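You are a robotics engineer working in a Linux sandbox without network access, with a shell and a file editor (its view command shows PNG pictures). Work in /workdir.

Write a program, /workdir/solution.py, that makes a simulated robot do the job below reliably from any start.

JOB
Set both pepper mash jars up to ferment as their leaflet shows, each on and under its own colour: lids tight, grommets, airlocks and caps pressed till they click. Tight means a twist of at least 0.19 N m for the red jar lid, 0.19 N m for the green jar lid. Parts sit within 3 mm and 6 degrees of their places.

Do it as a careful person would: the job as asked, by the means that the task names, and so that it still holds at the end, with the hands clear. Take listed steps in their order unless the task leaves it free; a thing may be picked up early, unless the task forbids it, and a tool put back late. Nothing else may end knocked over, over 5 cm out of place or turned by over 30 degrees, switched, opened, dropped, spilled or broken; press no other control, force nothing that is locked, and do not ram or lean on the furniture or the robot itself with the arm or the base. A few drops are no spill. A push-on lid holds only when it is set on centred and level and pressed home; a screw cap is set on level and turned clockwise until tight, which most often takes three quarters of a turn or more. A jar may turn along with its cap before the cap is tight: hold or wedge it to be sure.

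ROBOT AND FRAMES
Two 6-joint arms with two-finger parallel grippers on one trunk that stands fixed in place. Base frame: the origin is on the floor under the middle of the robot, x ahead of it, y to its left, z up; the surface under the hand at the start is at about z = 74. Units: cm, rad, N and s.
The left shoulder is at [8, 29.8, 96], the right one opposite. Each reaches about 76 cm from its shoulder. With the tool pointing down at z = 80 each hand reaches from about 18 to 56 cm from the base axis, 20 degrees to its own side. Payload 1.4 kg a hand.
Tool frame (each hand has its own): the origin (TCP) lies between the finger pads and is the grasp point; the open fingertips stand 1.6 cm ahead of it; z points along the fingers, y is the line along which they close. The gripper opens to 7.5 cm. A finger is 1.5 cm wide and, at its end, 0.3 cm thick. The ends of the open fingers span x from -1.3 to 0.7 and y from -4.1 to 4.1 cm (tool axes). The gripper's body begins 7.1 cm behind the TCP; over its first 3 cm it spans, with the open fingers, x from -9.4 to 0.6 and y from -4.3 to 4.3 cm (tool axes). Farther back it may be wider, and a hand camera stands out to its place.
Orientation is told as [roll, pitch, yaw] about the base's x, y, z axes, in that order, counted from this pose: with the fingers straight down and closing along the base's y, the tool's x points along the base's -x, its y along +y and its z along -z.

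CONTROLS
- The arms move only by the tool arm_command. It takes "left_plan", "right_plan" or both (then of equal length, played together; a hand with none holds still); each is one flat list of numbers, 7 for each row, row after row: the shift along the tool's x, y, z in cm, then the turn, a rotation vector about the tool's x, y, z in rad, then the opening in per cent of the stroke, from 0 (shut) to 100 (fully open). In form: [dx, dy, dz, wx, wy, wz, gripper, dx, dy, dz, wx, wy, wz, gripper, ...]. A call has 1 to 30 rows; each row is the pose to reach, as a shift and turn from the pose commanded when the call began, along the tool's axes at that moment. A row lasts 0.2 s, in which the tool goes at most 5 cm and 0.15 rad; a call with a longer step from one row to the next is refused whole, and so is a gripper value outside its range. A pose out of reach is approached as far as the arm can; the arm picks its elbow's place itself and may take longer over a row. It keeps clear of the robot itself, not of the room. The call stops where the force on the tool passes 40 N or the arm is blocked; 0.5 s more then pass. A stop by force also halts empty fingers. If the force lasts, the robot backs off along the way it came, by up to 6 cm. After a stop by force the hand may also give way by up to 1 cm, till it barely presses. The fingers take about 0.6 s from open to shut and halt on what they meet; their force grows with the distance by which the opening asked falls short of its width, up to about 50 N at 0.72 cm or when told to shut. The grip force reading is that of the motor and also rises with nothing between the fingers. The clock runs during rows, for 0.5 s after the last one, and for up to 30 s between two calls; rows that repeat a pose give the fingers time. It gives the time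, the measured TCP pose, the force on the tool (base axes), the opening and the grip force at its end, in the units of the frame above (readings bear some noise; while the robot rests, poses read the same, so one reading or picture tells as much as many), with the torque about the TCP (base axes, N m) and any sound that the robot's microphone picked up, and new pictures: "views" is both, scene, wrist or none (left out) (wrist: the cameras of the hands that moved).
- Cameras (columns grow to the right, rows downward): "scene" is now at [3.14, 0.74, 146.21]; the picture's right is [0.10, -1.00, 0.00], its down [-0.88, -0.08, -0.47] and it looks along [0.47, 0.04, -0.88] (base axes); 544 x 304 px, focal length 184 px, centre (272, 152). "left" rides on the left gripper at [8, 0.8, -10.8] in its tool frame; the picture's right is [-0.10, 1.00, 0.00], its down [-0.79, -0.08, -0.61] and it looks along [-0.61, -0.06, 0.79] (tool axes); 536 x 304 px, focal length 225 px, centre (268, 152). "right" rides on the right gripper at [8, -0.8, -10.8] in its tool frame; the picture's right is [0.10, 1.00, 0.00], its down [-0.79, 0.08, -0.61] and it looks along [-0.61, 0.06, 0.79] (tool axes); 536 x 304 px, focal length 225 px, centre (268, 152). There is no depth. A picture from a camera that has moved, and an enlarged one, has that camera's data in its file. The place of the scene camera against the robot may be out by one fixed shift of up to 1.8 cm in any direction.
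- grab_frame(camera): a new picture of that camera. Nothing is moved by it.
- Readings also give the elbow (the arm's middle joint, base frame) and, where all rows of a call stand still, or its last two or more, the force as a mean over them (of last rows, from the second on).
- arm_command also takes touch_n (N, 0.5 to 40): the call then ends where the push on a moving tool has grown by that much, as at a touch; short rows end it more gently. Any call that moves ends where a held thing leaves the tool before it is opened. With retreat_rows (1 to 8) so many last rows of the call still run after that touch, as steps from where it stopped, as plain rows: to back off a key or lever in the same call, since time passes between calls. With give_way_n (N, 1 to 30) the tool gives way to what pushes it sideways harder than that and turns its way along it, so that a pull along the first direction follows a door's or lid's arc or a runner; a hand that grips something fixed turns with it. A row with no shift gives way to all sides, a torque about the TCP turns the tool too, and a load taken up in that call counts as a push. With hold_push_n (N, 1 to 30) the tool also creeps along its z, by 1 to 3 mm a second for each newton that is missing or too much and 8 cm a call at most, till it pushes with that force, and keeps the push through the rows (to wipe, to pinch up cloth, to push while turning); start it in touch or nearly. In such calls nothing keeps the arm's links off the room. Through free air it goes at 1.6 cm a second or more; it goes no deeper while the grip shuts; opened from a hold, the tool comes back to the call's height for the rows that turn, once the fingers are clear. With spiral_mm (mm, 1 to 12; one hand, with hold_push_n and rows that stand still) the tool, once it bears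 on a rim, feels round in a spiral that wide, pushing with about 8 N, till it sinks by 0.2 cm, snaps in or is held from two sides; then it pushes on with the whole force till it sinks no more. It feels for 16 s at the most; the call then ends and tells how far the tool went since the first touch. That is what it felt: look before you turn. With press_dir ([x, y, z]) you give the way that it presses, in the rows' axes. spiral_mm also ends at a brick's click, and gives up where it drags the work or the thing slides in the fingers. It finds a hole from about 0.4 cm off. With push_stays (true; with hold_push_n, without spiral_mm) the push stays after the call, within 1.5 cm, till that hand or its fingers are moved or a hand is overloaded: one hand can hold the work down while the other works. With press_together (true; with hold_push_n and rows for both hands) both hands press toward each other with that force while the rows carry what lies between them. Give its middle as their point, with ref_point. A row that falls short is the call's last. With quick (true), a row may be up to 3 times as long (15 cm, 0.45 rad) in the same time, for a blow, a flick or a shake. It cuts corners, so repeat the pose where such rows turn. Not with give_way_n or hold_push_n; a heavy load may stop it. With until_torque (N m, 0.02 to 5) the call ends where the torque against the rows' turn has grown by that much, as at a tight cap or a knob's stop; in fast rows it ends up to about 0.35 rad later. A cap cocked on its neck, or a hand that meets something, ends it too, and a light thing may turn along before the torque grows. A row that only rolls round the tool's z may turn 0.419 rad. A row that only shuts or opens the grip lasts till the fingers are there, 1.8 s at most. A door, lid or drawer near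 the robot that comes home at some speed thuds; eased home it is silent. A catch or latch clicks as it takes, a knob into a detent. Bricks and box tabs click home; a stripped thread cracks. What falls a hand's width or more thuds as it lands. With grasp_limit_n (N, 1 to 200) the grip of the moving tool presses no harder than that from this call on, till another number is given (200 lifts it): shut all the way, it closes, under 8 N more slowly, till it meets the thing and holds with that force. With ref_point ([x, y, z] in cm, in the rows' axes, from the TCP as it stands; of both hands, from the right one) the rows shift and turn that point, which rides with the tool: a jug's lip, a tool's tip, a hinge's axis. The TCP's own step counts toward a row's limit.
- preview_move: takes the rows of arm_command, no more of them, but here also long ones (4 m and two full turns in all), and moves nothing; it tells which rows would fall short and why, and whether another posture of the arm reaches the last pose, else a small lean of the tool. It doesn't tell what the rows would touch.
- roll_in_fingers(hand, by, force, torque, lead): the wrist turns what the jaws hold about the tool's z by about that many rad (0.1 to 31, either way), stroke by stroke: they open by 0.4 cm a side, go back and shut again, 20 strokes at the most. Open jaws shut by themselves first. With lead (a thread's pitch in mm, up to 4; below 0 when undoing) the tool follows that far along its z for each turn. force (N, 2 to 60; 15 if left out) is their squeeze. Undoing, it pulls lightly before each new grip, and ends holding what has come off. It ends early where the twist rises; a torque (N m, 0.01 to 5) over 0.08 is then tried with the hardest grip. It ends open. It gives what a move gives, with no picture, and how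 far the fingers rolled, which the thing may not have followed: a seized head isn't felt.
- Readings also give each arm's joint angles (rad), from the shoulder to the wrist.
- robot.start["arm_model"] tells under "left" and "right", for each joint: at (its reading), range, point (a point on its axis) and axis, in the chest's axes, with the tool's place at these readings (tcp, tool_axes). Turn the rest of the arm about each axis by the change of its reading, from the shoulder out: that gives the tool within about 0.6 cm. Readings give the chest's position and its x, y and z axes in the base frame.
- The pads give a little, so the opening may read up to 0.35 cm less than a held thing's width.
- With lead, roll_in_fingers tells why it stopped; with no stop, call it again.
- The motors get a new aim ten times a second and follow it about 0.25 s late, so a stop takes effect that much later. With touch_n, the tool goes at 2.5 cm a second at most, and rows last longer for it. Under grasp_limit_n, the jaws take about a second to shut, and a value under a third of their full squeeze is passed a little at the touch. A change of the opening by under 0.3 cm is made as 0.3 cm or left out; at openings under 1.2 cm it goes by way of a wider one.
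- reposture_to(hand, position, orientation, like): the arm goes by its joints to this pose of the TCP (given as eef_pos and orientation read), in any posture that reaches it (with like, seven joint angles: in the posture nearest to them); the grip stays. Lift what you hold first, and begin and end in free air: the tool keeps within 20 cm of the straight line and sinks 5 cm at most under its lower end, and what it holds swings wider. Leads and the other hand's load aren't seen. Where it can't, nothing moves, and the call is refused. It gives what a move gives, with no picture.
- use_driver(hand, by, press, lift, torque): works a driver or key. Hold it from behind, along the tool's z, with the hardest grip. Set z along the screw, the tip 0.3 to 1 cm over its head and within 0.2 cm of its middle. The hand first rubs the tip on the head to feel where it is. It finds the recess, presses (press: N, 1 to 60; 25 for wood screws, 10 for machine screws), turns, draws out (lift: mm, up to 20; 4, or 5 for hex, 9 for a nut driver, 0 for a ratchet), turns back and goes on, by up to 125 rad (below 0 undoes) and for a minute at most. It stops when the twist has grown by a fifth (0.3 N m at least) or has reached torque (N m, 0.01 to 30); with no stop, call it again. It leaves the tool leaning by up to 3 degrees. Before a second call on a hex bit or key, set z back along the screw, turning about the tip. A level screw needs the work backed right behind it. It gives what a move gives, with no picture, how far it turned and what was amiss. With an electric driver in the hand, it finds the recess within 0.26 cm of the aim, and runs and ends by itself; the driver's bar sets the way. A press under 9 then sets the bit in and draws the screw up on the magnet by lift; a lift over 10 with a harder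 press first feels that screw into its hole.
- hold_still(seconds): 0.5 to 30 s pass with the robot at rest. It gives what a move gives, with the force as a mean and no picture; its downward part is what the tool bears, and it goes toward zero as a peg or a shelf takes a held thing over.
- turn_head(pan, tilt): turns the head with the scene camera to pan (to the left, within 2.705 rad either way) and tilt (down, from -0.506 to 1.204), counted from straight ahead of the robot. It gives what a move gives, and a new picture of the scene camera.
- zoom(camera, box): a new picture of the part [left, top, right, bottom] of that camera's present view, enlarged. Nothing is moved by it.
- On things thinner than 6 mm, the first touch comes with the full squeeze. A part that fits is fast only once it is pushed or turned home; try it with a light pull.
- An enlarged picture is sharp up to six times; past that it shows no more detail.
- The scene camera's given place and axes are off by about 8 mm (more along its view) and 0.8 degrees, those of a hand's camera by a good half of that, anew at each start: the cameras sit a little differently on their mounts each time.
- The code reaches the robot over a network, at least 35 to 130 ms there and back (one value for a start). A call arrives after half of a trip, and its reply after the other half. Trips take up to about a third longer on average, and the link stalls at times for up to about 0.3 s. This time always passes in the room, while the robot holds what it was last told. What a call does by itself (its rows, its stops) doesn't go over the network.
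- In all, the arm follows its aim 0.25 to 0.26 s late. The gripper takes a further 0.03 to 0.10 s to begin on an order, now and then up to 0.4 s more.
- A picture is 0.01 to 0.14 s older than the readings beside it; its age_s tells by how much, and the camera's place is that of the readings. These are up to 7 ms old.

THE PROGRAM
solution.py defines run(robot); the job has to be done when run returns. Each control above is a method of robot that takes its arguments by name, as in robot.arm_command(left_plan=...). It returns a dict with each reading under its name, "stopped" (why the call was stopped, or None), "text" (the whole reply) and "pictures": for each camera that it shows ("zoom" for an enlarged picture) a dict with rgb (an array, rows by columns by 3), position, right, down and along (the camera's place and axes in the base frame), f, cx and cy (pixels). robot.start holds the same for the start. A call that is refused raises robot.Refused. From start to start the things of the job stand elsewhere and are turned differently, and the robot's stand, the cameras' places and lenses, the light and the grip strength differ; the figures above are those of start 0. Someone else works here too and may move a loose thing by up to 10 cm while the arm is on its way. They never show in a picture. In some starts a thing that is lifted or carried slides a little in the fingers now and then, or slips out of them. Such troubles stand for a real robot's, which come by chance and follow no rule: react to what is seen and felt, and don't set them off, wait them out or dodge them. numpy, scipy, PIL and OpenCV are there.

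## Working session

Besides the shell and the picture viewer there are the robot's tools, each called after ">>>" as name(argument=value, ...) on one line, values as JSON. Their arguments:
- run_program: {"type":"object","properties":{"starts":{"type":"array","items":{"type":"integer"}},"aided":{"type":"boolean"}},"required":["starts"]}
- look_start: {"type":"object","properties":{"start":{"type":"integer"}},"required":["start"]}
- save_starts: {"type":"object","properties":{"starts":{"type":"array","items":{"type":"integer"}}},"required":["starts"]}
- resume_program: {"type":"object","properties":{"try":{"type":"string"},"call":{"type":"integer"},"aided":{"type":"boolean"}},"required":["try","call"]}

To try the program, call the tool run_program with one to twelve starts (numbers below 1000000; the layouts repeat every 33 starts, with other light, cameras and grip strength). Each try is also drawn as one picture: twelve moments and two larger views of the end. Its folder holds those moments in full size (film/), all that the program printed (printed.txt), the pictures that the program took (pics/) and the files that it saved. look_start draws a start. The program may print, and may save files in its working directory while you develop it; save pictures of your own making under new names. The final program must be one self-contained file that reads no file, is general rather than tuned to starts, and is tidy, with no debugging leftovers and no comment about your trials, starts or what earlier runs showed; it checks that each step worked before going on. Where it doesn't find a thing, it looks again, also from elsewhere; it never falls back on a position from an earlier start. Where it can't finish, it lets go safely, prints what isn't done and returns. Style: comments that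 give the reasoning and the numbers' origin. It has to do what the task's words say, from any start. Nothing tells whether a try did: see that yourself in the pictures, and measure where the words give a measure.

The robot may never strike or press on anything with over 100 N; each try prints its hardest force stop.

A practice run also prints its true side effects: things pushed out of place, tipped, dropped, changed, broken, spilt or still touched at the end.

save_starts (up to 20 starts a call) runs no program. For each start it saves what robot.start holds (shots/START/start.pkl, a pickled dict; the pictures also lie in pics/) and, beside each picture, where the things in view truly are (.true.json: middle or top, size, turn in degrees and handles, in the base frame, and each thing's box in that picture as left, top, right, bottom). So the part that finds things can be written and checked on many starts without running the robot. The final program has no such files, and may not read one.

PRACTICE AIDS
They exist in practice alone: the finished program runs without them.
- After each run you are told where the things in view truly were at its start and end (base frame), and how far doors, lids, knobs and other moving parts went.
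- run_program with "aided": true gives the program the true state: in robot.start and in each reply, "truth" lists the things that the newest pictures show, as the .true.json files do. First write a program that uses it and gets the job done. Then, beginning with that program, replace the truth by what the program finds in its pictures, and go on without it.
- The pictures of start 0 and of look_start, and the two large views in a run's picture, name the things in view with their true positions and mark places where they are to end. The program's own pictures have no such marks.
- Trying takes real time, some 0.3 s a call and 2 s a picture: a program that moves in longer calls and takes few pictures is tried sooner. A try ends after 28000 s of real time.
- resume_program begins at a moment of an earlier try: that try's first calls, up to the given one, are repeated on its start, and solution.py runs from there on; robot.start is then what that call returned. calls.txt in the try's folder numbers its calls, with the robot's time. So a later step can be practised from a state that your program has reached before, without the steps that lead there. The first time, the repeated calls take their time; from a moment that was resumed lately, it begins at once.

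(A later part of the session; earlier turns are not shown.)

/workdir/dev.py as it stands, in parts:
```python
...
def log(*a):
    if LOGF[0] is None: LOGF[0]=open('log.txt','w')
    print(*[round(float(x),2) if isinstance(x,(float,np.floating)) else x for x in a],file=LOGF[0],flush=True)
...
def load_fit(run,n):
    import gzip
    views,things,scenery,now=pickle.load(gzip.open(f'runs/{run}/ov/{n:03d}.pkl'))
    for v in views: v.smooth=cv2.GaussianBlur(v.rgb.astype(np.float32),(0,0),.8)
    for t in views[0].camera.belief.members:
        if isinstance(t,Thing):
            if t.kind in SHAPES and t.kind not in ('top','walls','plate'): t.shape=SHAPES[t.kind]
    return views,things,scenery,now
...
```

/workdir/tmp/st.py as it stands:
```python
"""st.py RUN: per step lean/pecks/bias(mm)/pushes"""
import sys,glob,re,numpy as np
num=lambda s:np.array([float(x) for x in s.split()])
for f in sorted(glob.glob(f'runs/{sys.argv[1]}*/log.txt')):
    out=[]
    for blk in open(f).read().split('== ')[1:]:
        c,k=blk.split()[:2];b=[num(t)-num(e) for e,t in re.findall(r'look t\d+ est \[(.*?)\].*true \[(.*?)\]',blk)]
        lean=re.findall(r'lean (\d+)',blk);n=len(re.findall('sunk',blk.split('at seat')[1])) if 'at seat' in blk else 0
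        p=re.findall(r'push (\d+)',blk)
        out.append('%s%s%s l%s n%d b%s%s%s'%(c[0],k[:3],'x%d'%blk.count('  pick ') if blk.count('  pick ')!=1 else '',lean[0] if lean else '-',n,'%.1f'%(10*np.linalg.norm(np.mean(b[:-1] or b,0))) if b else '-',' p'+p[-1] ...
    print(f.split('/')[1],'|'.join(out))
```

View /workdir/runs/033_start24/film.png

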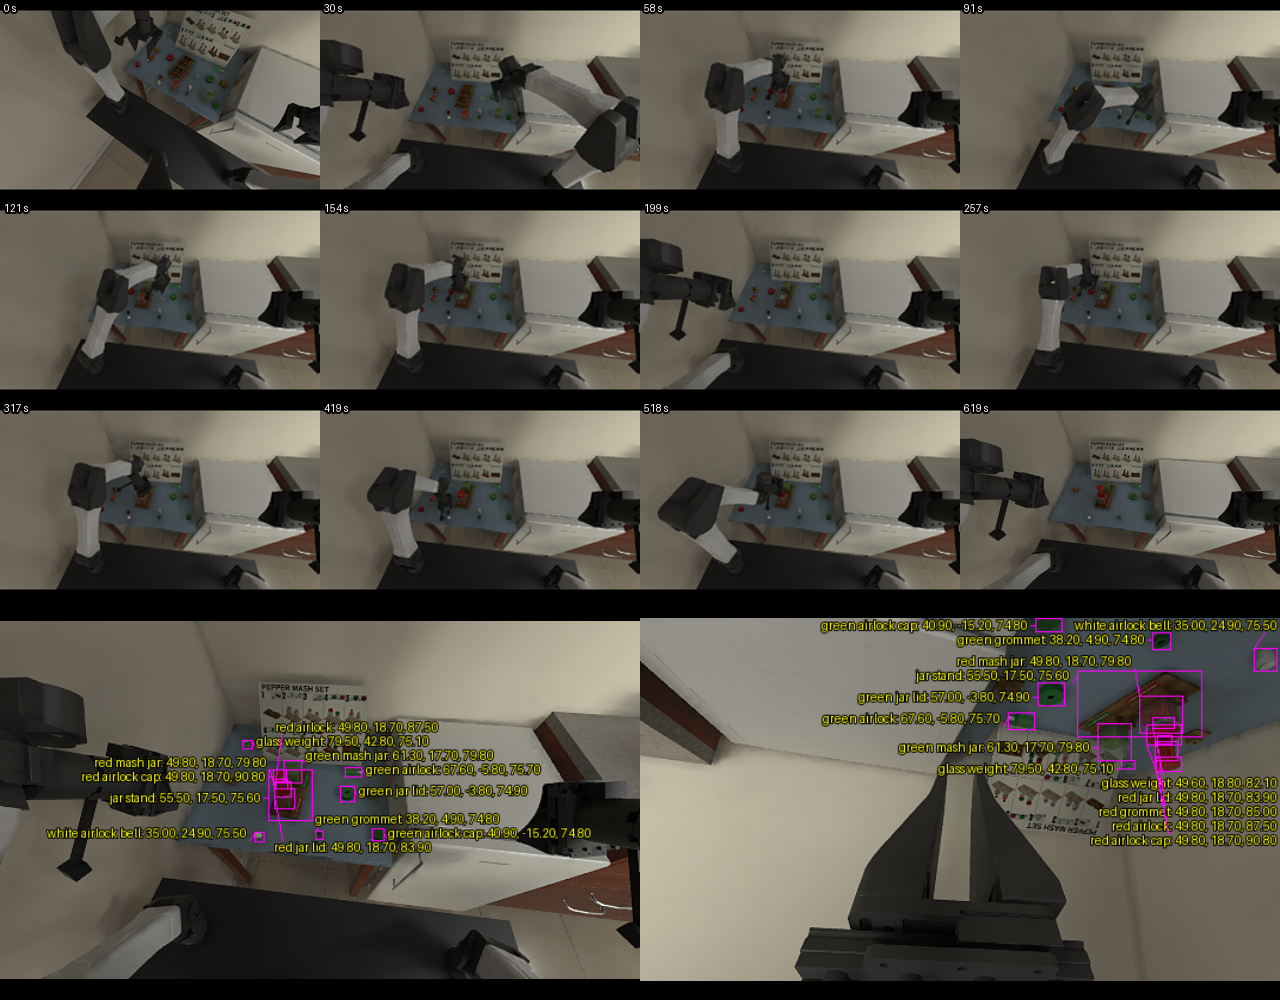

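```bash
cd /workdir && cat tmp/devtools.py && ls runs/033_start25 runs/033_start25/pics | head -30 && cat tmp/e10.py tmp/e11.py
```

```text
import pickle,time,os
from PIL import Image,ImageDraw
np.set_printoptions(precision=2,suppress=True,linewidth=200)
KIND={'jar stand':'stand','airlock rack':'rack','jar lid':'lid','grommet':'grommet','airlock cap':'cap','airlock bell':'bell','glass weight':'weight','mash jar':'jar','airlock':'airlock','airlock leaflet':'leaflet'}
def true_list(ts):
    out=[]
    for t in ts:
        n=t['name'];col=None
        for c in ('red','green','white'):
            if n.startswith(c+' '): n=n[len(c)+1:];col=c if c!='white' else None
        k=KIND[n];R=turn(2,np.radians(t['yaw']))
        if k=='leaflet':
            R=turn(2,np.radians(wrap(t['yaw']+90,180)));P=frame(R@turn(1,np.radians(30)),np.r_[t['centre'][:2],74]-R[:,0]*9.65)
        elif t['tilt']>45:
            R=R@turn(1,-np.pi/2);P=frame(R,np.array(t['centre'])-R@SHAPES[k].middle)
        else: P=frame(R,[t['centre'][0],t['centre'][1],t['foot_top_z'][0]])
        out.append((k,col,P))
    return out
def draw(view,things,scale=2,gam=0.6,others=None):
    im=Image.fromarray((255*(view.rgb/255.)**gam).astype(np.uint8)).resize((int(view.width*scale),int(view.height*scale)),Image.BICUBIC);d=ImageDraw.Draw(im)
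    for t in things:
        l,_=visible_edges(view,t,things if others is None else others,6/view.scale(t))
        for u in (view.project(carry(t.pose,l))+0.5)*scale: d.ellipse([u[0]-1,u[1]-1,u[0]+.5,u[1]+.5],fill='yellow')
    for c in cv2.findContours(view.covered,cv2.RETR_LIST,cv2.CHAIN_APPROX_SIMPLE)[0]:
        if len(c)>2: d.polygon([tuple(u) for u in (c[:,0]+.5)*scale],outline='cyan')
    return im
def TP(p,yaw=0,tilt=0): return tool_pose(p,np.radians(yaw),np.radians(tilt))
class Fake:
    def __init__(s,start): s.start=start
def fake_bench(start,T,extent=None):
    b=Bench.__new__(Bench);b.robot=Fake(start);b.belief=Belief();b.hands=[Hand(b.robot,b.belief,n) for n in SIDE];b.table=Node(b.belief,None,np.eye(4),np.zeros(6));b.random=np.random.default_rng(0)
    b.parts=b.known=[Thing(b.table,k,c,P,spread(.1,.02,.1,1)) for k,c,P in T];b.extent=extent;b.stand=[p for p in b.parts if p.kind=='stand'][0];b.furnish()
    for h in b.hands: h.read_angles=solve(parked(h),h.side)[0];h.aim=h.read=parked(h);h.nudge(np.zeros(12))
    return b
LOGF=[None]
def log(*a):
    if LOGF[0] is None: LOGF[0]=open('log.txt','w')
    print(*[round(float(x),2) if isinstance(x,(float,np.floating)) else x for x in a],file=LOGF[0],flush=True)
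class Spy:
    """Wraps the robot: keeps the newest truth, logs unusual lines."""
    def __init__(s,robot):
        s.r=robot;s.Refused=robot.Refused;s.start=robot.start;s.last=robot.start;s.clock=0;s.calls=0;s.now=[];SPY[0]=s
        import sys,types
        m=sys.modules['dev']=types.ModuleType('dev');m.__dict__.update(globals())
        for v in globals().values():
            if isinstance(v,type) and v.__module__==Spy.__init__.__globals__['__name__']: v.__module__='dev'
    def __reduce_ex__(s,p): return (Fake,(None,))
    def __getattr__(s,n):
        f=getattr(s.r,n)
        def g(**k):
            r=f(**k);s.calls+=1
            if 'clock' in r: s.last=r;s.clock=r['clock']
            if isinstance(r.get('truth'),list): s.now=r['truth']
            if r.get('heard'): log('   [%.0f] heard'%s.clock,r['heard'])
            if r.get('stopped'): log('   [%.0f] STOP'%s.clock,r['stopped'])
            return r
        return g
SPY=[None]
def truth_of(thing,now=None):
    c=[]
    for t in now or getattr(SPY[0],'now',[]):
        n=t['name'];col=None
        for x in ('red','green','white'):
            if n.startswith(x+' '): n=n[len(x)+1:];col=x if x!='white' else None
        if KIND[n]==thing.kind and col==thing.colour: c.append(t)
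    return min(c,key=lambda t:np.linalg.norm(t['centre']-thing.middle)) if c else None
_fit=fit;NV=[0];ONCE=[0]
def fit(views,things,scenery,focus=None):
    if not SPY[0] or ONCE[0]>1: return _fit(views,things,scenery,focus)
    ONCE[0]*=2
    import gzip
    NV[0]+=1;os.makedirs('ov',exist_ok=True);sm=[v.__dict__.pop('smooth') for v in views]
    with gzip.open('ov/%03d.pkl'%NV[0],'wb',1) as f: pickle.dump((views,things,scenery,getattr(SPY[0],'now',[])),f)
    for v,x in zip(views,sm): v.smooth=x
    m=_fit(views,things,scenery,focus)
    ims=[draw(v,[t for t in things if 'finger' not in t.kind or t.parent is v.camera.parent],1 if v.width>600 else 1.4,others=scenery) for v in [views[0]]+[v for v in views[1:2] if v.camera is not views[0].camera]]
    o=Image.new('RGB',(sum(i.width for i in ims),ims[0].height))
    for k,i in enumerate(ims): o.paste(i,(k*ims[0].width,0))
    o.save('ov/%03d.jpg'%NV[0],quality=85)
    return m
def load_fit(run,n):
    import gzip
    views,things,scenery,now=pickle.load(gzip.open(f'runs/{run}/ov/{n:03d}.pkl'))
    for v in views: v.smooth=cv2.GaussianBlur(v.rgb.astype(np.float32),(0,0),.8)
    for t in views[0].camera.belief.members:
        if isinstance(t,Thing):
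            if t.kind in SHAPES and t.kind not in ('top','walls','plate'): t.shape=SHAPES[t.kind]
    return views,things,scenery,now
_send=Hand.send
def send(s,aims,**o):
    a0,r0=solve(s.aim,s.side)[0],s.read_angles
    try: return _send(s,aims,**o)
    finally:
        if SPY[0]:
            r=SPY[0].last
            with open('moves.pkl','ab') as f: pickle.dump(dict(t=SPY[0].clock,n=NV[0],side=s.side,a0=a0,r0=r0,aims=np.array(aims),read=s.read_angles,F=r[s.name+'_contact_force'],M=r[s.name+'_moment'],held=s.held and s.held.kind,gap=s.gap,who=[f.name for f in __import__('traceback').extract_stack()[-4:-1]]),f)
Hand.send=send
def load_moves(run):
    f=open(f'runs/{run}/moves.pkl','rb');o=[]
    while f.peek(1): o.append(pickle.load(f))
    return o
def bench_from(run,n):
    views,things,scenery,now=load_fit(run,n);b=Bench.__new__(Bench);b.belief=views[0].camera.belief;M=b.belief.members;b.random=np.random.default_rng(0)
    b.hands=[m for m in M if isinstance(m,Hand)];T=[m for m in M if isinstance(m,Thing)];b.parts=[t for t in T if (t.kind,t.colour) in PARTS];b.known=[t for t in scenery if t in b.parts or t.kind=='leaflet']
    if not any(t.kind=='top' for t in T): b.table=b.parts[0].parent;b.views=views;b.now=now;b.stand=b.parts[0];b.known=[t for t in scenery];return b
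    b.top,b.walls,b.plate=[[t for t in T if t.kind==k][-1] for k in ('top','walls','plate')];b.table=b.top.parent;b.extent=b.top.shape.boxes[0][:,:2];b.views=views;b.now=now;b.stand=[p for p in b.parts if p.kind=='stand'][0];b.to_come=[t for t in T if t.kind=='finished jar'][-2:]
    return b
def part_of(b,name): return [p for p in b.parts if p.name==name]
runs/033_start25:
calls.txt
film
film.png
pics
printed.txt
solution.py

runs/033_start25/pics:
000_left.json
000_left.png
000_right.json
000_right.png
000_scene.json
000_scene.png
004_scene.json
004_scene.png
005_zoom.json
005_zoom.png
006_zoom.json
006_zoom.png
007_zoom.json
007_zoom.png
008_zoom.json
008_zoom.png
012_left.json
012_left.png
014_left.json
014_left.png
017_left.json
# trace the weight through the lid step
LAST=[None]
_send2=Hand.send
def send2(s,aims,**o):
    try: return _send2(s,aims,**o)
    finally:
        w=W[0]
        if w and w.seat.kind=='lid' and w.hand is s and np.linalg.norm(s.pose[:3,3]-w.seat.host.middle)<9:
            s.robot.grab_frame(camera='scene');j=truth_of(w.seat.host)
            t=[t for t in SPY[0].now if 'weight' in t['name'] and np.hypot(*(np.array(t['centre'])-j['centre'])[:2])<1]
            st=[t for t in SPY[0].now if t['name']=='jar stand'][0]
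            x=(j['centre'],j['yaw'],j['tilt'],t and t[0]['centre'],t and t[0]['yaw'],st['centre'][:2],st['yaw'])
            who=[f.name for f in traceback.extract_stack()[:-1] if f.name not in('g','move','send','send2','rel')][-3:]
            log('   W' if x!=LAST[0] else '   w',SPY[0].calls,who,*x,'F',s.force.round(0));LAST[0]=x
Hand.send=send2
STEPS[3:]=[]
# weight release experiment
def woff(s):
    s.bench.robot.grab_frame(camera=s.hand.name);j=truth_of(s.seat.host);t=truth_of(s.seat.part)
    return np.rint(10*(np.array(t['centre'])-j['centre'])[:2]).astype(int).tolist()+[round(t['foot_top_z'][0]-j['foot_top_z'][0],1),t['tilt']]
_rel3=Fitting.release
def rel3(s):
    if s.seat.kind!='weight': return _rel3(s)
    hand,seat=s.hand,s.seat;low=s.lowest();zz=seat.miss()[1];o=[woff(s)];soft=False
    if soft: hand.grip(0,2);o.append(woff(s))
    let_go(hand, seat.host, np.zeros(6), by=LET_SINK);o.append(woff(s))
    seat.settle(seat.home, doubt=0.2)
    hand.glide(shift(z=2.5) @ hand.pose, speed=2.5);o.append(woff(s))
    s.shaken();log('REL','low %.2f est %.2f'%(low,zz),'lean %.0f'%lean_of(s.hold),'y',hand.pose[:2,1].round(1),*o)
Fitting.release=rel3
STEPS[3:]=[]
def shows(s,hand,jar):
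    r=_sm(s,hand,jar)
    if not r: log('    NO MASH #%d'%NV[0],jar.middle,truth_of(jar) and truth_of(jar)['centre'])
    return r
_sm=Bench.shows_mash;Bench.shows_mash=shows
```

```bash
cd /workdir && grep -l "^   W " runs/*/log.txt; f=$(grep -l "^   W " runs/*/log.txt | tail -1); grep -E "^   W |^== |twist|heard" $f | cut -c1-210 | head -70; cat tmp/wt.py
```

```text
runs/028_start33/log.txt
runs/028_start34/log.txt
runs/028_start35/log.txt
runs/028_start44/log.txt
runs/031_start36/log.txt
runs/031_start39/log.txt
runs/031_start42/log.txt
runs/031_start45/log.txt
runs/031_start69/log.txt
runs/031_start74/log.txt
runs/031_start75/log.txt
runs/031_start76/log.txt
== red jar t38 call 23
== green jar t79 call 62
== red weight t125 call 110
== green weight t170 call 158
== red lid t217 call 206
   W 223 ['bring', 'travel', 'follow'] [59.5, -0.7, 79.8] 178.0 0 [59.5, -0.6, 82.1] -63.0 [60.4, 5.2] 88.0 F [ 8. -5.  1.]
   W 238 ['bring', 'sink', 'jog'] [59.5, -0.6, 79.8] 179.0 0 [59.5, -0.6, 82.1] -63.0 [60.4, 5.2] 88.0 F [ 1. -1.  0.]
   W 240 ['fit_part', 'screw', 'follow'] [59.5, -0.6, 79.8] 179.0 0 [59.4, -0.5, 82.2] -63.0 [60.4, 5.2] 88.0 F [ 8. -6.  6.]
   W 242 ['fit_part', 'screw', 'follow'] [59.5, -0.6, 79.8] 178.0 0 [59.5, -0.5, 82.1] -63.0 [60.4, 5.2] 88.0 F [ 5. -4.  9.]
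   W 248 ['fit_part', 'screw', 'follow'] [59.5, -0.6, 79.8] 178.0 0 [59.5, -0.5, 82.2] -63.0 [60.4, 5.2] 88.0 F [-6.  3.  8.]
   W 250 ['fit_part', 'screw', 'follow'] [59.5, -0.6, 79.8] 178.0 0 [59.5, -0.5, 82.1] -64.0 [60.4, 5.2] 88.0 F [-7.  4.  7.]
   W 254 ['fit_part', 'screw', 'follow'] [59.6, -0.6, 79.8] 178.0 0 [59.5, -0.5, 82.1] -64.0 [60.4, 5.2] 88.0 F [-0.  0.  9.]
    twist 16 12 13 10 15 12 16 15 z 7.92
   W 266 ['close_on', 'close_on', 'grip'] [59.6, -0.6, 79.8] 178.0 0 [59.5, -0.6, 82.2] -64.0 [60.4, 5.2] 88.0 F [ 4. -3.  2.]
   W 270 ['fit_part', 'screw', 'follow'] [59.6, -0.6, 79.8] 178.0 0 [59.5, -0.5, 82.1] -64.0 [60.4, 5.2] 88.0 F [ 6. -5.  8.]
   W 274 ['fit_part', 'screw', 'follow'] [59.6, -0.6, 79.8] 177.0 0 [59.5, -0.5, 82.1] -64.0 [60.4, 5.2] 88.0 F [ 3. -3.  8.]
   W 276 ['fit_part', 'screw', 'follow'] [59.6, -0.6, 79.8] 176.0 0 [59.6, -0.5, 82.2] -65.0 [60.4, 5.2] 88.0 F [-6.  4.  7.]
   W 280 ['fit_part', 'screw', 'follow'] [59.6, -0.6, 79.8] 176.0 0 [59.6, -0.6, 82.2] -65.0 [60.4, 5.2] 88.0 F [-1. -1.  7.]
   W 282 ['fit_part', 'screw', 'follow'] [59.6, -0.6, 79.8] 176.0 0 [59.6, -0.5, 82.1] -65.0 [60.4, 5.2] 88.0 F [-9.  4.  8.]
   W 284 ['fit_part', 'screw', 'follow'] [59.6, -0.6, 79.8] 176.0 0 [59.6, -0.5, 82.2] -65.0 [60.4, 5.2] 88.0 F [-7.  3.  7.]
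    twist 16 10 13 16 11 13 17 12 z 7.91
   W 288 ['release', 'let_go', 'grip'] [59.6, -0.6, 79.8] 177.0 0 [59.7, -0.5, 82.1] -65.0 [60.4, 5.2] 88.0 F [-3.  2. -1.]
   W 294 ['close_on', 'close_on', 'grip'] [59.6, -0.6, 79.8] 177.0 0 [59.7, -0.5, 82.2] -65.0 [60.4, 5.2] 88.0 F [ 6. -4.  2.]
   W 298 ['fit_part', 'screw', 'follow'] [59.6, -0.6, 79.8] 177.0 0 [59.7, -0.5, 82.1] -65.0 [60.4, 5.2] 88.0 F [ 8. -6.  7.]
   W 306 ['fit_part', 'screw', 'follow'] [59.6, -0.6, 79.8] 177.0 0 [59.7, -0.6, 82.2] -65.0 [60.4, 5.2] 88.0 F [-7.  4.  7.]
   W 310 ['fit_part', 'screw', 'follow'] [59.6, -0.6, 79.8] 177.0 0 [59.7, -0.5, 82.1] -65.0 [60.4, 5.2] 88.0 F [-7.  3.  9.]
   W 312 ['fit_part', 'screw', 'follow'] [59.6, -0.6, 79.8] 177.0 0 [59.7, -0.6, 82.1] -65.0 [60.4, 5.2] 88.0 F [-10.   4.   7.]
    twist 17 16 15 12 10 11 15 16 z 7.78
   W 316 ['release', 'let_go', 'grip'] [59.5, -0.7, 79.8] 177.0 0 [59.5, -0.7, 82.1] -65.0 [60.4, 5.2] 88.0 F [-0. -0. -0.]
   W 322 ['close_on', 'close_on', 'grip'] [59.5, -0.7, 79.8] 177.0 0 [59.5, -0.7, 82.2] -65.0 [60.4, 5.2] 88.0 F [ 1. -0.  0.]
   W 326 ['fit_part', 'screw', 'follow'] [59.5, -0.7, 79.8] 177.0 0 [59.5, -0.7, 82.1] -65.0 [60.4, 5.2] 88.0 F [ 3. -3.  8.]
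   W 328 ['fit_part', 'screw', 'follow'] [59.6, -0.7, 79.8] 177.0 0 [59.5, -0.7, 82.1] -65.0 [60.4, 5.2] 88.0 F [ 4. -3.  8.]
    twist 15 12 14 15 10 15 18 12 z 7.77
   W 350 ['close_on', 'close_on', 'grip'] [59.6, -0.7, 79.8] 177.0 0 [59.5, -0.7, 82.2] -65.0 [60.4, 5.2] 88.0 F [-6.  5. -0.]
   W 354 ['fit_part', 'screw', 'follow'] [59.6, -0.7, 79.8] 177.0 0 [59.5, -0.7, 82.1] -65.0 [60.4, 5.2] 88.0 F [ 6. -4.  6.]
   W 362 ['fit_part', 'screw', 'follow'] [59.6, -0.7, 79.8] 176.0 0 [59.5, -0.7, 82.2] -66.0 [60.4, 5.2] 88.0 F [-7.  4.  7.]
   W 364 ['fit_part', 'screw', 'follow'] [59.6, -0.7, 79.8] 176.0 0 [59.5, -0.7, 82.1] -66.0 [60.4, 5.2] 88.0 F [-9.  3.  8.]
   W 366 ['fit_part', 'screw', 'follow'] [59.6, -0.7, 79.8] 176.0 0 [59.5, -0.7, 82.2] -66.0 [60.4, 5.2] 88.0 F [-7.  2.  8.]
   W 368 ['fit_part', 'screw', 'follow'] [59.6, -0.7, 79.8] 176.0 0 [59.5, -0.7, 82.1] -66.0 [60.4, 5.2] 88.0 F [-3.  1.  8.]
    twist 15 13 12 11 14 15 16 13 z 7.66
   W 390 ['fit_part', 'screw', 'follow'] [59.6, -0.6, 79.8] 176.0 0 [59.5, -0.7, 82.1] -66.0 [60.4, 5.2] 88.0 F [-4.  1.  9.]
    twist 11 16 12 14 13 5 14 14 z 7.62
   W 406 ['close_on', 'close_on', 'grip'] [59.6, -0.7, 79.8] 176.0 0 [59.5, -0.7, 82.2] -66.0 [60.4, 5.2] 88.0 F [-6.  4. -0.]
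   W 410 ['fit_part', 'screw', 'follow'] [59.6, -0.6, 79.8] 176.0 0 [59.5, -0.7, 82.1] -66.0 [60.4, 5.2] 88.0 F [ 8. -5.  7.]
   W 416 ['fit_part', 'screw', 'follow'] [59.6, -0.6, 79.8] 176.0 0 [59.6, -0.7, 82.1] -66.0 [60.4, 5.2] 88.0 F [-8.  4.  8.]
   W 420 ['fit_part', 'screw', 'follow'] [59.6, -0.6, 79.8] 176.0 0 [59.5, -0.7, 82.1] -66.0 [60.4, 5.2] 88.0 F [-6.  3.  8.]
   W 424 ['fit_part', 'screw', 'follow'] [59.6, -0.6, 79.8] 176.0 0 [59.6, -0.7, 82.1] -66.0 [60.4, 5.2] 88.0 F [-8.  3.  8.]
    twist 13 15 15 16 11 17 12 14 z 7.58
   W 434 ['close_on', 'close_on', 'grip'] [59.6, -0.6, 79.8] 176.0 0 [59.6, -0.7, 82.2] -66.0 [60.4, 5.2] 88.0 F [-7.  5.  0.]
   W 438 ['fit_part', 'screw', 'follow'] [59.6, -0.6, 79.8] 176.0 0 [59.5, -0.7, 82.1] -66.0 [60.4, 5.2] 88.0 F [-1. -1.  7.]
   W 440 ['fit_part', 'screw', 'follow'] [59.6, -0.6, 79.8] 176.0 0 [59.6, -0.7, 82.1] -66.0 [60.4, 5.2] 88.0 F [ 4. -4.  8.]
   W 448 ['fit_part', 'screw', 'follow'] [59.6, -0.6, 79.8] 176.0 0 [59.6, -0.7, 82.2] -66.0 [60.4, 5.2] 88.0 F [-8.  4.  8.]
   W 450 ['fit_part', 'screw', 'follow'] [59.6, -0.6, 79.8] 176.0 0 [59.6, -0.7, 82.1] -66.0 [60.4, 5.2] 88.0 F [-9.  4.  8.]
   W 452 ['fit_part', 'screw', 'follow'] [59.6, -0.6, 79.8] 176.0 0 [59.5, -0.7, 82.2] -66.0 [60.4, 5.2] 88.0 F [-7.  2.  8.]
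    twist 9 13 12 17 13 15 17 17 z 7.49
   W 454 ['rel3', 'release', 'follow'] [59.6, -0.6, 79.8] 176.0 0 [59.6, -0.7, 82.1] -66.0 [60.4, 5.2] 88.0 F [-1.  0.  2.]
   W 462 ['close_on', 'close_on', 'grip'] [59.6, -0.6, 79.8] 176.0 0 [59.5, -0.7, 82.2] -66.0 [60.4, 5.2] 88.0 F [-4.  4. -0.]
   W 466 ['fit_part', 'screw', 'follow'] [59.6, -0.6, 79.8] 176.0 0 [59.6, -0.7, 82.1] -66.0 [60.4, 5.2] 88.0 F [ 5. -3.  8.]
   W 468 ['fit_part', 'screw', 'follow'] [59.6, -0.6, 79.8] 176.0 0 [59.5, -0.7, 82.1] -66.0 [60.4, 5.2] 88.0 F [-6.  3.  6.]
   W 470 ['fit_part', 'screw', 'follow'] [59.6, -0.6, 79.8] 176.0 0 [59.6, -0.7, 82.1] -66.0 [60.4, 5.2] 88.0 F [ 5. -2.  9.]
   W 476 ['fit_part', 'screw', 'follow'] [59.6, -0.6, 79.8] 176.0 0 [59.6, -0.7, 82.1] -67.0 [60.4, 5.2] 88.0 F [-8.  3.  6.]
   W 478 ['fit_part', 'screw', 'follow'] [59.6, -0.6, 79.8] 175.0 0 [59.5, -0.7, 82.1] -67.0 [60.4, 5.2] 88.0 F [-7.  3.  6.]
    twist 16 14 10 8 12 19 25 30 z 7.43
    twist 34 36 41 46 z 7.52
== green lid t424 call 508
   W 529 ['bring', 'travel', 'follow'] [60.0, 11.0, 79.8] 86.0 0 [60.0, 11.0, 82.1] -59.0 [60.4, 5.2] 88.0 F [-11.   4.  -3.]
   W 548 ['fit_part', 'screw', 'follow'] [59.9, 11.0, 79.8] 87.0 0 [59.8, 11.1, 82.2] -59.0 [60.4, 5.2] 88.0 F [ 5. -3.  6.]
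   W 550 ['fit_part', 'screw', 'follow'] [60.0, 11.0, 79.8] 87.0 0 [59.9, 11.1, 82.1] -59.0 [60.4, 5.2] 88.0 F [ 3. -3.  7.]
   W 558 ['fit_part', 'screw', 'follow'] [60.0, 11.0, 79.8] 86.0 0 [59.9, 11.1, 82.1] -59.0 [60.4, 5.2] 88.0 F [-10.   2.   8.]
    twist 15 15 14 14 16 12 6 12 14 z 7.89
import sys,glob,re,gzip,pickle
from dev import *
from multiprocessing import Pool
def job(d):
    marks=[];cur=None;last=0
    for l in open(d+'/log.txt'):
        m=re.match(r'== (\w+) (\w+)',l)
        if m:
            if cur and last: marks.append((cur,last))
            cur=m[1][0]+m[2][:3]
        m=re.search(r'#(\d+) met',l)
        if m: last=int(m[1])
    marks.append((cur,last));out={'red':[],'green':[]}
    for name,n in marks:
        now=pickle.load(gzip.open(f'{d}/ov/{n:03d}.pkl'))[3]
        for c in out:
            j=[t for t in now if t['name']==c+' mash jar']
            w=[t for t in now if 'weight' in t['name'] and j and np.hypot(*(np.array(t['centre'])-j[0]['centre'])[:2])<1]
            if w:
                o=np.rint(10*(np.array(w[0]['centre'])-j[0]['centre'])[:2]).astype(int).tolist()
                if not out[c] or out[c][-1][1]!=o: out[c].append((name,o))
    return d[5:]+'\n'+'\n'.join('   '+c[0]+' '+' '.join('%s%d,%d'%(a,*b) for a,b in v) for c,v in out.items())
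with Pool(2) as p: print('\n'.join(p.map(job,sorted(glob.glob(f'runs/{sys.argv[1]}_start*')))))
```

```bash
cd /workdir && ./py - <<'EOF'
from dev import *
v,t,s,now=load_fit('032_start68',60)
for x in now[:6]: print(x)
EOF
```

```text
{'name': 'jar stand', 'centre': [55.4, 15.0, 75.6], 'size': [23.0, 11.2, 3.2], 'yaw': -90.0, 'tilt': 0, 'foot_top_z': [74.0, 77.2]}
{'name': 'red mash jar', 'centre': [55.9, 20.8, 79.8], 'size': [5.6, 5.6, 9.2], 'yaw': 0.0, 'tilt': 0, 'foot_top_z': [75.2, 84.4]}
{'name': 'glass weight', 'centre': [56.0, 20.8, 82.1], 'size': [3.8, 3.8, 2.3], 'yaw': 179.0, 'tilt': 0, 'foot_top_z': [81.0, 83.3]}
{'name': 'white airlock bell', 'centre': [52.5, 34.9, 75.5], 'size': [2.2, 2.2, 3.0], 'yaw': -86.0, 'tilt': 0, 'foot_top_z': [74.0, 76.9]}
{'name': 'green mash jar', 'centre': [56.0, 9.2, 79.8], 'size': [5.6, 5.6, 9.2], 'yaw': 2.0, 'tilt': 0, 'foot_top_z': [75.2, 84.4]}
{'name': 'glass weight', 'centre': [55.9, 9.3, 82.7], 'size': [3.8, 3.8, 2.3], 'yaw': 86.0, 'tilt': 1, 'foot_top_z': [81.6, 83.9]}
```

```bash
cd /workdir && cat > tmp/w2.py <<'EOF'
import sys,glob,re,collections,numpy as np
tot=collections.defaultdict(list)
for f in sorted(sum((glob.glob(f'runs/{r}_start*/log.txt') for r in sys.argv[1:]),[])):
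    prev=None;first=0;line=[]
    for l in open(f):
        if l.startswith('== '):
            if line: print(f[5:16],' '.join(line))
            prev=None;first=0;line=[]
        m=re.match(r"   [Ww] (\d+) (\[.*?\]) (\[.*?\]) (\S+) (\S+) (\[.*?\]) ",l)
        if not m: continue
        who=eval(m[2]);j=np.array(eval(m[3]));w=eval(m[6])
        if not w: continue
        o=np.rint(10*(np.array(w)-j)[:2]).astype(int)
        tag=who[-2]+'.'+who[-1]
        if 'screw' in tag:
            first+=1;tag='screw%d'%first if first<4 else 'screw'
        if prev is not None:
            tot[tag].append(((o-prev)**2).sum())
            if ((o-prev)**2).sum()>=2: line.append('%s:%d,%d>%d,%d'%(tag,*prev,*o))
        else: line.append('start %d,%d'%tuple(o))
        prev=o;last=o
        if line and line[-1].startswith('end'): line.pop()
        line=[x for x in line if not x.startswith('end')]+['end%d,%d'%tuple(o)]
    if line: print(f[5:16],' '.join(line))
for k,v in tot.items(): print(k,len(v),sum(v),round(np.mean(v),2))
EOF
./py tmp/w2.py 028 031
```

```text
028_start33 start 0,0 end0,0
028_start33 start 0,0 end0,1
028_start34 start -1,0 end0,0
028_start34 start 0,1 release.follow:0,2>-1,1 let_go.grip:-1,1>0,2 screw:0,2>-1,1 screw:-1,1>0,2 end0,1
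028_start35 start 0,-1 end-2,-1
028_start35 start 0,0 screw:0,0>-1,1 end-1,0
028_start44 start 1,0 screw1:1,-1>0,0 screw2:0,0>1,-1 close_on.grip:1,0>0,1 end0,0
028_start44 start 0,0 release.follow:0,-1>1,0 let_go.grip:1,-1>2,0 screw:2,0>1,1 end1,0
031_start36 start 0,1 end0,1
031_start36 start -1,0 sink.jog:-1,0>0,1 end0,-1
031_start39 start 0,0 screw:0,1>-1,0 end-1,0
031_start39 start 1,0 sink.jog:1,0>-1,1 screw:-2,0>-1,1 end-1,0
031_start42 start 0,1 screw1:0,1>-1,0 end0,0
031_start42 start 0,0 sink.jog:0,0>-2,0 screw:-2,1>-1,0 let_go.grip:-1,1>-2,0 end-1,0
031_start45 start -1,1 screw:-1,1>0,2 release.follow:-1,1>-2,2 end-1,1
031_start45 start -1,0 close_on.grip:0,0>-1,1 screw:-1,0>0,1 end-1,1
031_start69 start 1,0 end2,-1
031_start69 start 0,1 screw:1,0>0,1 screw:0,0>1,1 close_on.grip:0,1>1,0 screw:1,0>0,1 close_on.grip:1,1>0,0 screw:0,0>1,1 let_go.grip:0,1>1,0 end1,0
031_start74 start 0,0 close_on.grip:0,1>-1,0 end-1,0
031_start74 start -1,0 screw1:-1,-1>-2,1 end-2,2
031_start75 start 1,1 let_go.grip:1,2>0,1 end1,1
031_start75 start 0,0 screw:-1,1>0,0 release.follow:0,1>-1,0 close_on.grip:-1,1>0,0 end-1,0
031_start76 start 0,1 screw1:0,0>-1,1 end-1,-1
031_start76 start 0,0 screw1:0,0>-1,1 end-1,0
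glide.follow 52 0 0.0
take_aim.jog 62 0 0.0
sink.jog 77 20 0.26
screw1 24 23 0.96
screw2 24 6 0.25
screw3 24 3 0.12
screw 1903 254 0.13
release.follow 195 30 0.15
let_go.grip 195 39 0.2
close_on.grip 342 61 0.18
```

```bash
cd /workdir && python3 tmp/st.py 032 2>&1 | tail -14; grep -h -A7 "== red lid" runs/032_start7*/log.txt | grep -E "sunk" | head; grep -h -B2 -A1 "twist" runs/032_start7[01]/log.txt | grep -E "sunk|look" | head -24 | cut -c1-150
```

```text
032_start135 rjarx2 l39 n1 b1.4|gjar l44 n1 b1.2|rwei l39 n1 b1.0|gwei l44 n1 b0.4|rlid l39 n7 b1.0|glid l45 n4 b0.5|rgro l36 n1 b0.3 p22|ggro l44 n1 b0.2 p27|rair l- n0 b- !!|rairx2 l70 n1 b0.8 p22|gairx3 l64 n1 b0.4 p22|rbel l45 n1 b0.6|gbelx2 l60 n1 b0.2|rcap l45 n1 b0.7 p8|gcap l53 n1 b0.6 p17
032_start68 abel l- n0 b-|rjar l19 n1 b0.8|gjar l40 n1 b0.3|rwei l30 n1 b0.4|gwei l30 n1 b0.2|rlid l24 n1 b0.3|glid l31 n1 b0.5|rgro l30 n1 b0.1 p22|ggro l- n0 b- !!|ggro l25 n1 b0.3 p22|rairx2 l65 n1 b0.2 p17|gairx2 l- n0 b- !!|gair l70 n1 b0.5 p22|rbel l24 n1 b0.3|gbel l34 n1 b0.8|rcap l25 n1 b0.2 p17|gcap l29 n1 b0.4 p17
032_start70 rjar l25 n1 b0.3|gjar l36 n1 b0.9|rwei l25 n1 b0.8|gwei l34 n1 b0.5|rlid l20 n1 b0.5|glid l35 n1 b0.2|rgro l20 n1 b0.9 p22|ggro l34 n3 b0.7 p22|rair l75 n1 b0.1 p22|gairx2 l68 n1 b0.5 p22|rbel l30 n1 b0.3|gbel l40 n1 b0.7|rcap l39 n1 b0.5 p17|gcap l38 n1 b0.6 p17
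032_start71 rjar l19 n1 b1.3|gjar l40 n1 b0.7|rwei l20 n1 b0.4|gwei l34 n1 b1.5|rlid l35 n1 b0.4|glid l20 n1 b0.9|rgro l- n0 b- !!|rgro l15 n1 b0.5 p22|ggro l25 n1 b0.5 p17|rairx2 l70 n1 b0.3 p22|gair l75 n1 b0.1 p22|rbel l40 n1 b1.1|gbel l35 n1 b0.9|rcap l19 n1 b0.7 p8|gcap l30 n1 b0.5 p17
032_start73 rjar l- n0 b- !!|rjar l10 n1 b0.4|gjar l35 n1 b0.8|rwei l20 n1 b0.6|gwei l25 n1 b0.6|rlid l25 n2 b0.1|glid l24 n1 b0.3|rgro l25 n1 b0.6 p22|ggro l19 n1 b0.1 p22|rairx2 l71 n1 b0.4 p22|gairx3 l70 n1 b0.3 p22|rbel l50 n1 b0.3|gbel l45 n1 b0.7|rcap l24 n1 b0.4 p17|gcap l24 n1 b0.5 p8
032_start77 rjar l35 n1 b0.7|gjar l49 n1 b1.2|rwei l35 n1 b0.4|gwei l44 n1 b0.5|rlid l40 n1 b0.1|glid l44 n1 b0.2|rgro l35 n1 b0.8 p22|ggro l45 n1 b0.4 p27|rair l75 n1 b0.7 p22|gairx3 l65 n1 b0.3 p22|rbel l45 n1 b0.6|gbel l54 n1 b0.7|rcap l39 n2 b0.2 p8|gcap l45 n1 b0.2 p17
032_start80 abel l- n0 b-|rjar l20 n1 b0.2|gjar l28 n2 b0.7|rwei l20 n1 b1.3|gweix2 l40 n1 b0.7|rlid l39 n4 b1.3|glid l30 n1 b0.2|rgro l20 n1 b0.3 p22|ggro l30 n2 b0.2 p22|rair l65 n1 b0.3 p22|gairx2 l65 n1 b0.3 p22|rbel l29 n1 b0.7|gbel l46 n1 b0.7|rcap l45 n1 b0.3 p8|gcap l45 n1 b0.7 p17
032_start81 rjar l30 n1 b0.7|gjar l40 n1 b1.1|rwei l30 n1 b0.7|gwei l34 n1 b0.6|rlid l39 n1 b0.3|glid l34 n1 b0.1|rgro l30 n1 b0.7 p22|ggro l44 n1 b0.3 p22|rair l75 n1 b0.2 p17|gairx3 l69 n1 b0.3 p22|rbel l39 n1 b0.4|gbel l55 n1 b0.2|rcap l35 n1 b0.8 p8|gcap l39 n1 b0.4 p8
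032_start82 rjar l35 n1 b0.6|gjar l45 n1 b1.0|rweix2 l49 n1 b0.9|gweix2 l45 n1 b0.9|rlid l34 n1 b0.3|glid l45 n2 b0.5|rgro l35 n1 b0.5 p22|ggro l45 n1 b0.4 p22|rairx2 l65 n1 b0.3 p22|gairx3 l63 n1 b1.1 p17|rbel l49 n1 b0.4|gbelx2 l50 n1 b0.7|rcap l40 n1 b0.4 p8|gcap l49 n1 b0.4 p8
032_start83 rjar l54 n3 b0.2 !!|rjar l53 n1 b1.1|gjar l31 n1 b1.4|rwei l40 n1 b0.8|gwei l30 n1 b0.7|rlid l35 n1 b0.6|glid l25 n2 b0.8|rgro l34 n1 b0.5 p17|ggro l35 n1 b0.5 p22|rair l75 n1 b0.3 p22|gairx2 l70 n1 b0.6 p22|rbel l39 n1 b0.5|gbel l51 n1 b1.1|rcap l39 n1 b0.7 p8|gcap l30 n1 b0.9 p8
032_start84 rjar l59 n1 b0.3|gjar l41 n1 b1.6|rwei l25 n1 b0.2|gwei l- n0 b- !!|gwei l35 n1 b0.8|rlid l49 n1 b0.6|glid l35 n1 b0.3|rgro l24 n1 b0.6 p22|ggro l35 n1 b0.6 p22|rairx2 l69 n1 b0.2 p22|gairx3 l70 n1 b0.4 p22|rbel l30 n1 b0.7|gbel l40 n1 b0.5|rcap l36 n1 b0.7 p8|gcap l39 n1 b0.4 p8
032_start85 rjar l20 n1 b0.2|gjar l29 n1 b0.3|rwei l19 n1 b1.7|gwei l35 n1 b0.9|rlid l44 n1 b0.4|glid l20 n1 b0.2|rgro l11 n1 b0.2 p22|ggro l35 n1 b0.2 p22|rair l55 n1 b0.7 p17|gairx3 l70 n1 b0.8 p22|rbel l20 n1 b0.9|gbel l30 n1 b0.4|rcap l35 n1 b0.4 p8|gcap l25 n1 b0.8 p8
  sunk(aim 0, 1) True t248 est [-0.08 -0.11] z 8.62 tilt 0.5  
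  sunk(aim 0, 2) False t256 est [-0.05  0.12] z 9.14 tilt 0.1  
  sunk(aim 0, 1) True t241 est [-0.1   0.01] z 8.67 tilt 0.2  
  look t256 est [ 0.05 -0.01] z 9.23 tilt 0.7 | true [0.1 0. ] z 9.10 tilt 1/0 yaw -4 -92 #62 met 0.79 0.48
  sunk(aim 0, 4) True t262 est [-0.14  0.13] z 8.48 tilt 0.2  
  look t278 est [-0.02  0.02] z 8.32 tilt 0.0 | true [0. 0.] z 8.30 tilt 0/0 yaw -94 -91 #63 met 0.83 0.66
  look t302 est [-0.02  0.02] z 8.23 tilt 0.0 | true [0. 0.] z 8.20 tilt 0/0 yaw 176 -92 #64 met 0.85 0.55
  look t325 est [-0.02  0.  ] z 8.14 tilt 0.0 | true [0. 0.] z 8.10 tilt 0/0 yaw 87 -93 #65 met 0.78 0.50
  look t348 est [-0.02  0.02] z 8.03 tilt 0.0 | true [0. 0.] z 8.00 tilt 0/0 yaw -2 -93 #66 met 0.82 0.48
  look t371 est [-0.    0.02] z 7.92 tilt 0.0 | true [0. 0.] z 7.90 tilt 0/0 yaw -92 -93 #67 met 0.84 0.50
  look t396 est [-0.02  0.02] z 7.83 tilt 0.0 | true [0. 0.] z 7.80 tilt 0/0 yaw -178 -93 #68 met 0.86 0.48
  look t412 est [-0.02  0.02] z 7.85 tilt 0.0 | true [0. 0.] z 7.80 tilt 0/0 yaw 176 -93 #69 met 0.89 0.66
  look t447 est [ 0.05 -0.03] z 9.35 tilt 0.5 | true [0.1 0. ] z 9.20 tilt 1/0 yaw 160 -90 #76 met 0.91 0.65
  sunk(aim 0, 1) True t449 est [-0.04 -0.03] z 8.50 tilt 0.4  
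  look t464 est [-0.02  0.01] z 8.34 tilt 0.0 | true [0. 0.] z 8.30 tilt 0/0 yaw 82 -91 #77 met 0.90 0.58
  look t485 est [0.   0.01] z 8.22 tilt 0.0 | true [0. 0.] z 8.20 tilt 0/0 yaw 4 -92 #78 met 0.91 0.57
  look t506 est [0.   0.01] z 8.15 tilt 0.0 | true [0. 0.] z 8.20 tilt 0/0 yaw -73 -93 #79 met 0.90 0.52
  look t528 est [-0.02  0.03] z 8.06 tilt 0.0 | true [0. 0.] z 8.10 tilt 0/0 yaw -149 -93 #80 met 0.92 0.43
  look t548 est [-0.02  0.03] z 7.99 tilt 0.0 | true [0. 0.] z 8.00 tilt 0/0 yaw 134 -93 #81 met 0.92 0.50
  look t569 est [0.   0.03] z 7.92 tilt 0.0 | true [0. 0.] z 7.90 tilt 0/0 yaw 58 -93 #82 met 0.94 0.49
  look t594 est [-0.02  0.01] z 7.83 tilt 0.0 | true [0. 0.] z 7.80 tilt 0/0 yaw -16 -93 #83 met 0.89 0.47
  look t246 est [0.06 0.  ] z 8.94 tilt 0.5 | true [0. 0.] z 8.90 tilt 0/0 yaw 79 179 #62 met 0.97 0.71
  sunk(aim 0, 1) True t248 est [-0.08 -0.11] z 8.62 tilt 0.5  
  look t260 est [ 0.04 -0.02] z 8.38 tilt 0.0 | true [0. 0.] z 8.30 tilt 0/0 yaw 20 177 #63 met 0.92 0.50
  look t280 est [ 0.02 -0.02] z 8.32 tilt 0.0 | true [0. 0.] z 8.30 tilt 0/0 yaw -40 177 #64 met 0.94 0.52
  look t298 est [ 0.02 -0.02] z 8.25 tilt 0.0 | true [0. 0.] z 8.20 tilt 0/0 yaw -99 176 #65 met 0.93 0.54
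  look t318 est [ 0.02 -0.02] z 8.19 tilt 0.0 | true [0. 0.] z 8.10 tilt 0/0 yaw -159 176 #66 met 0.95 0.49
```

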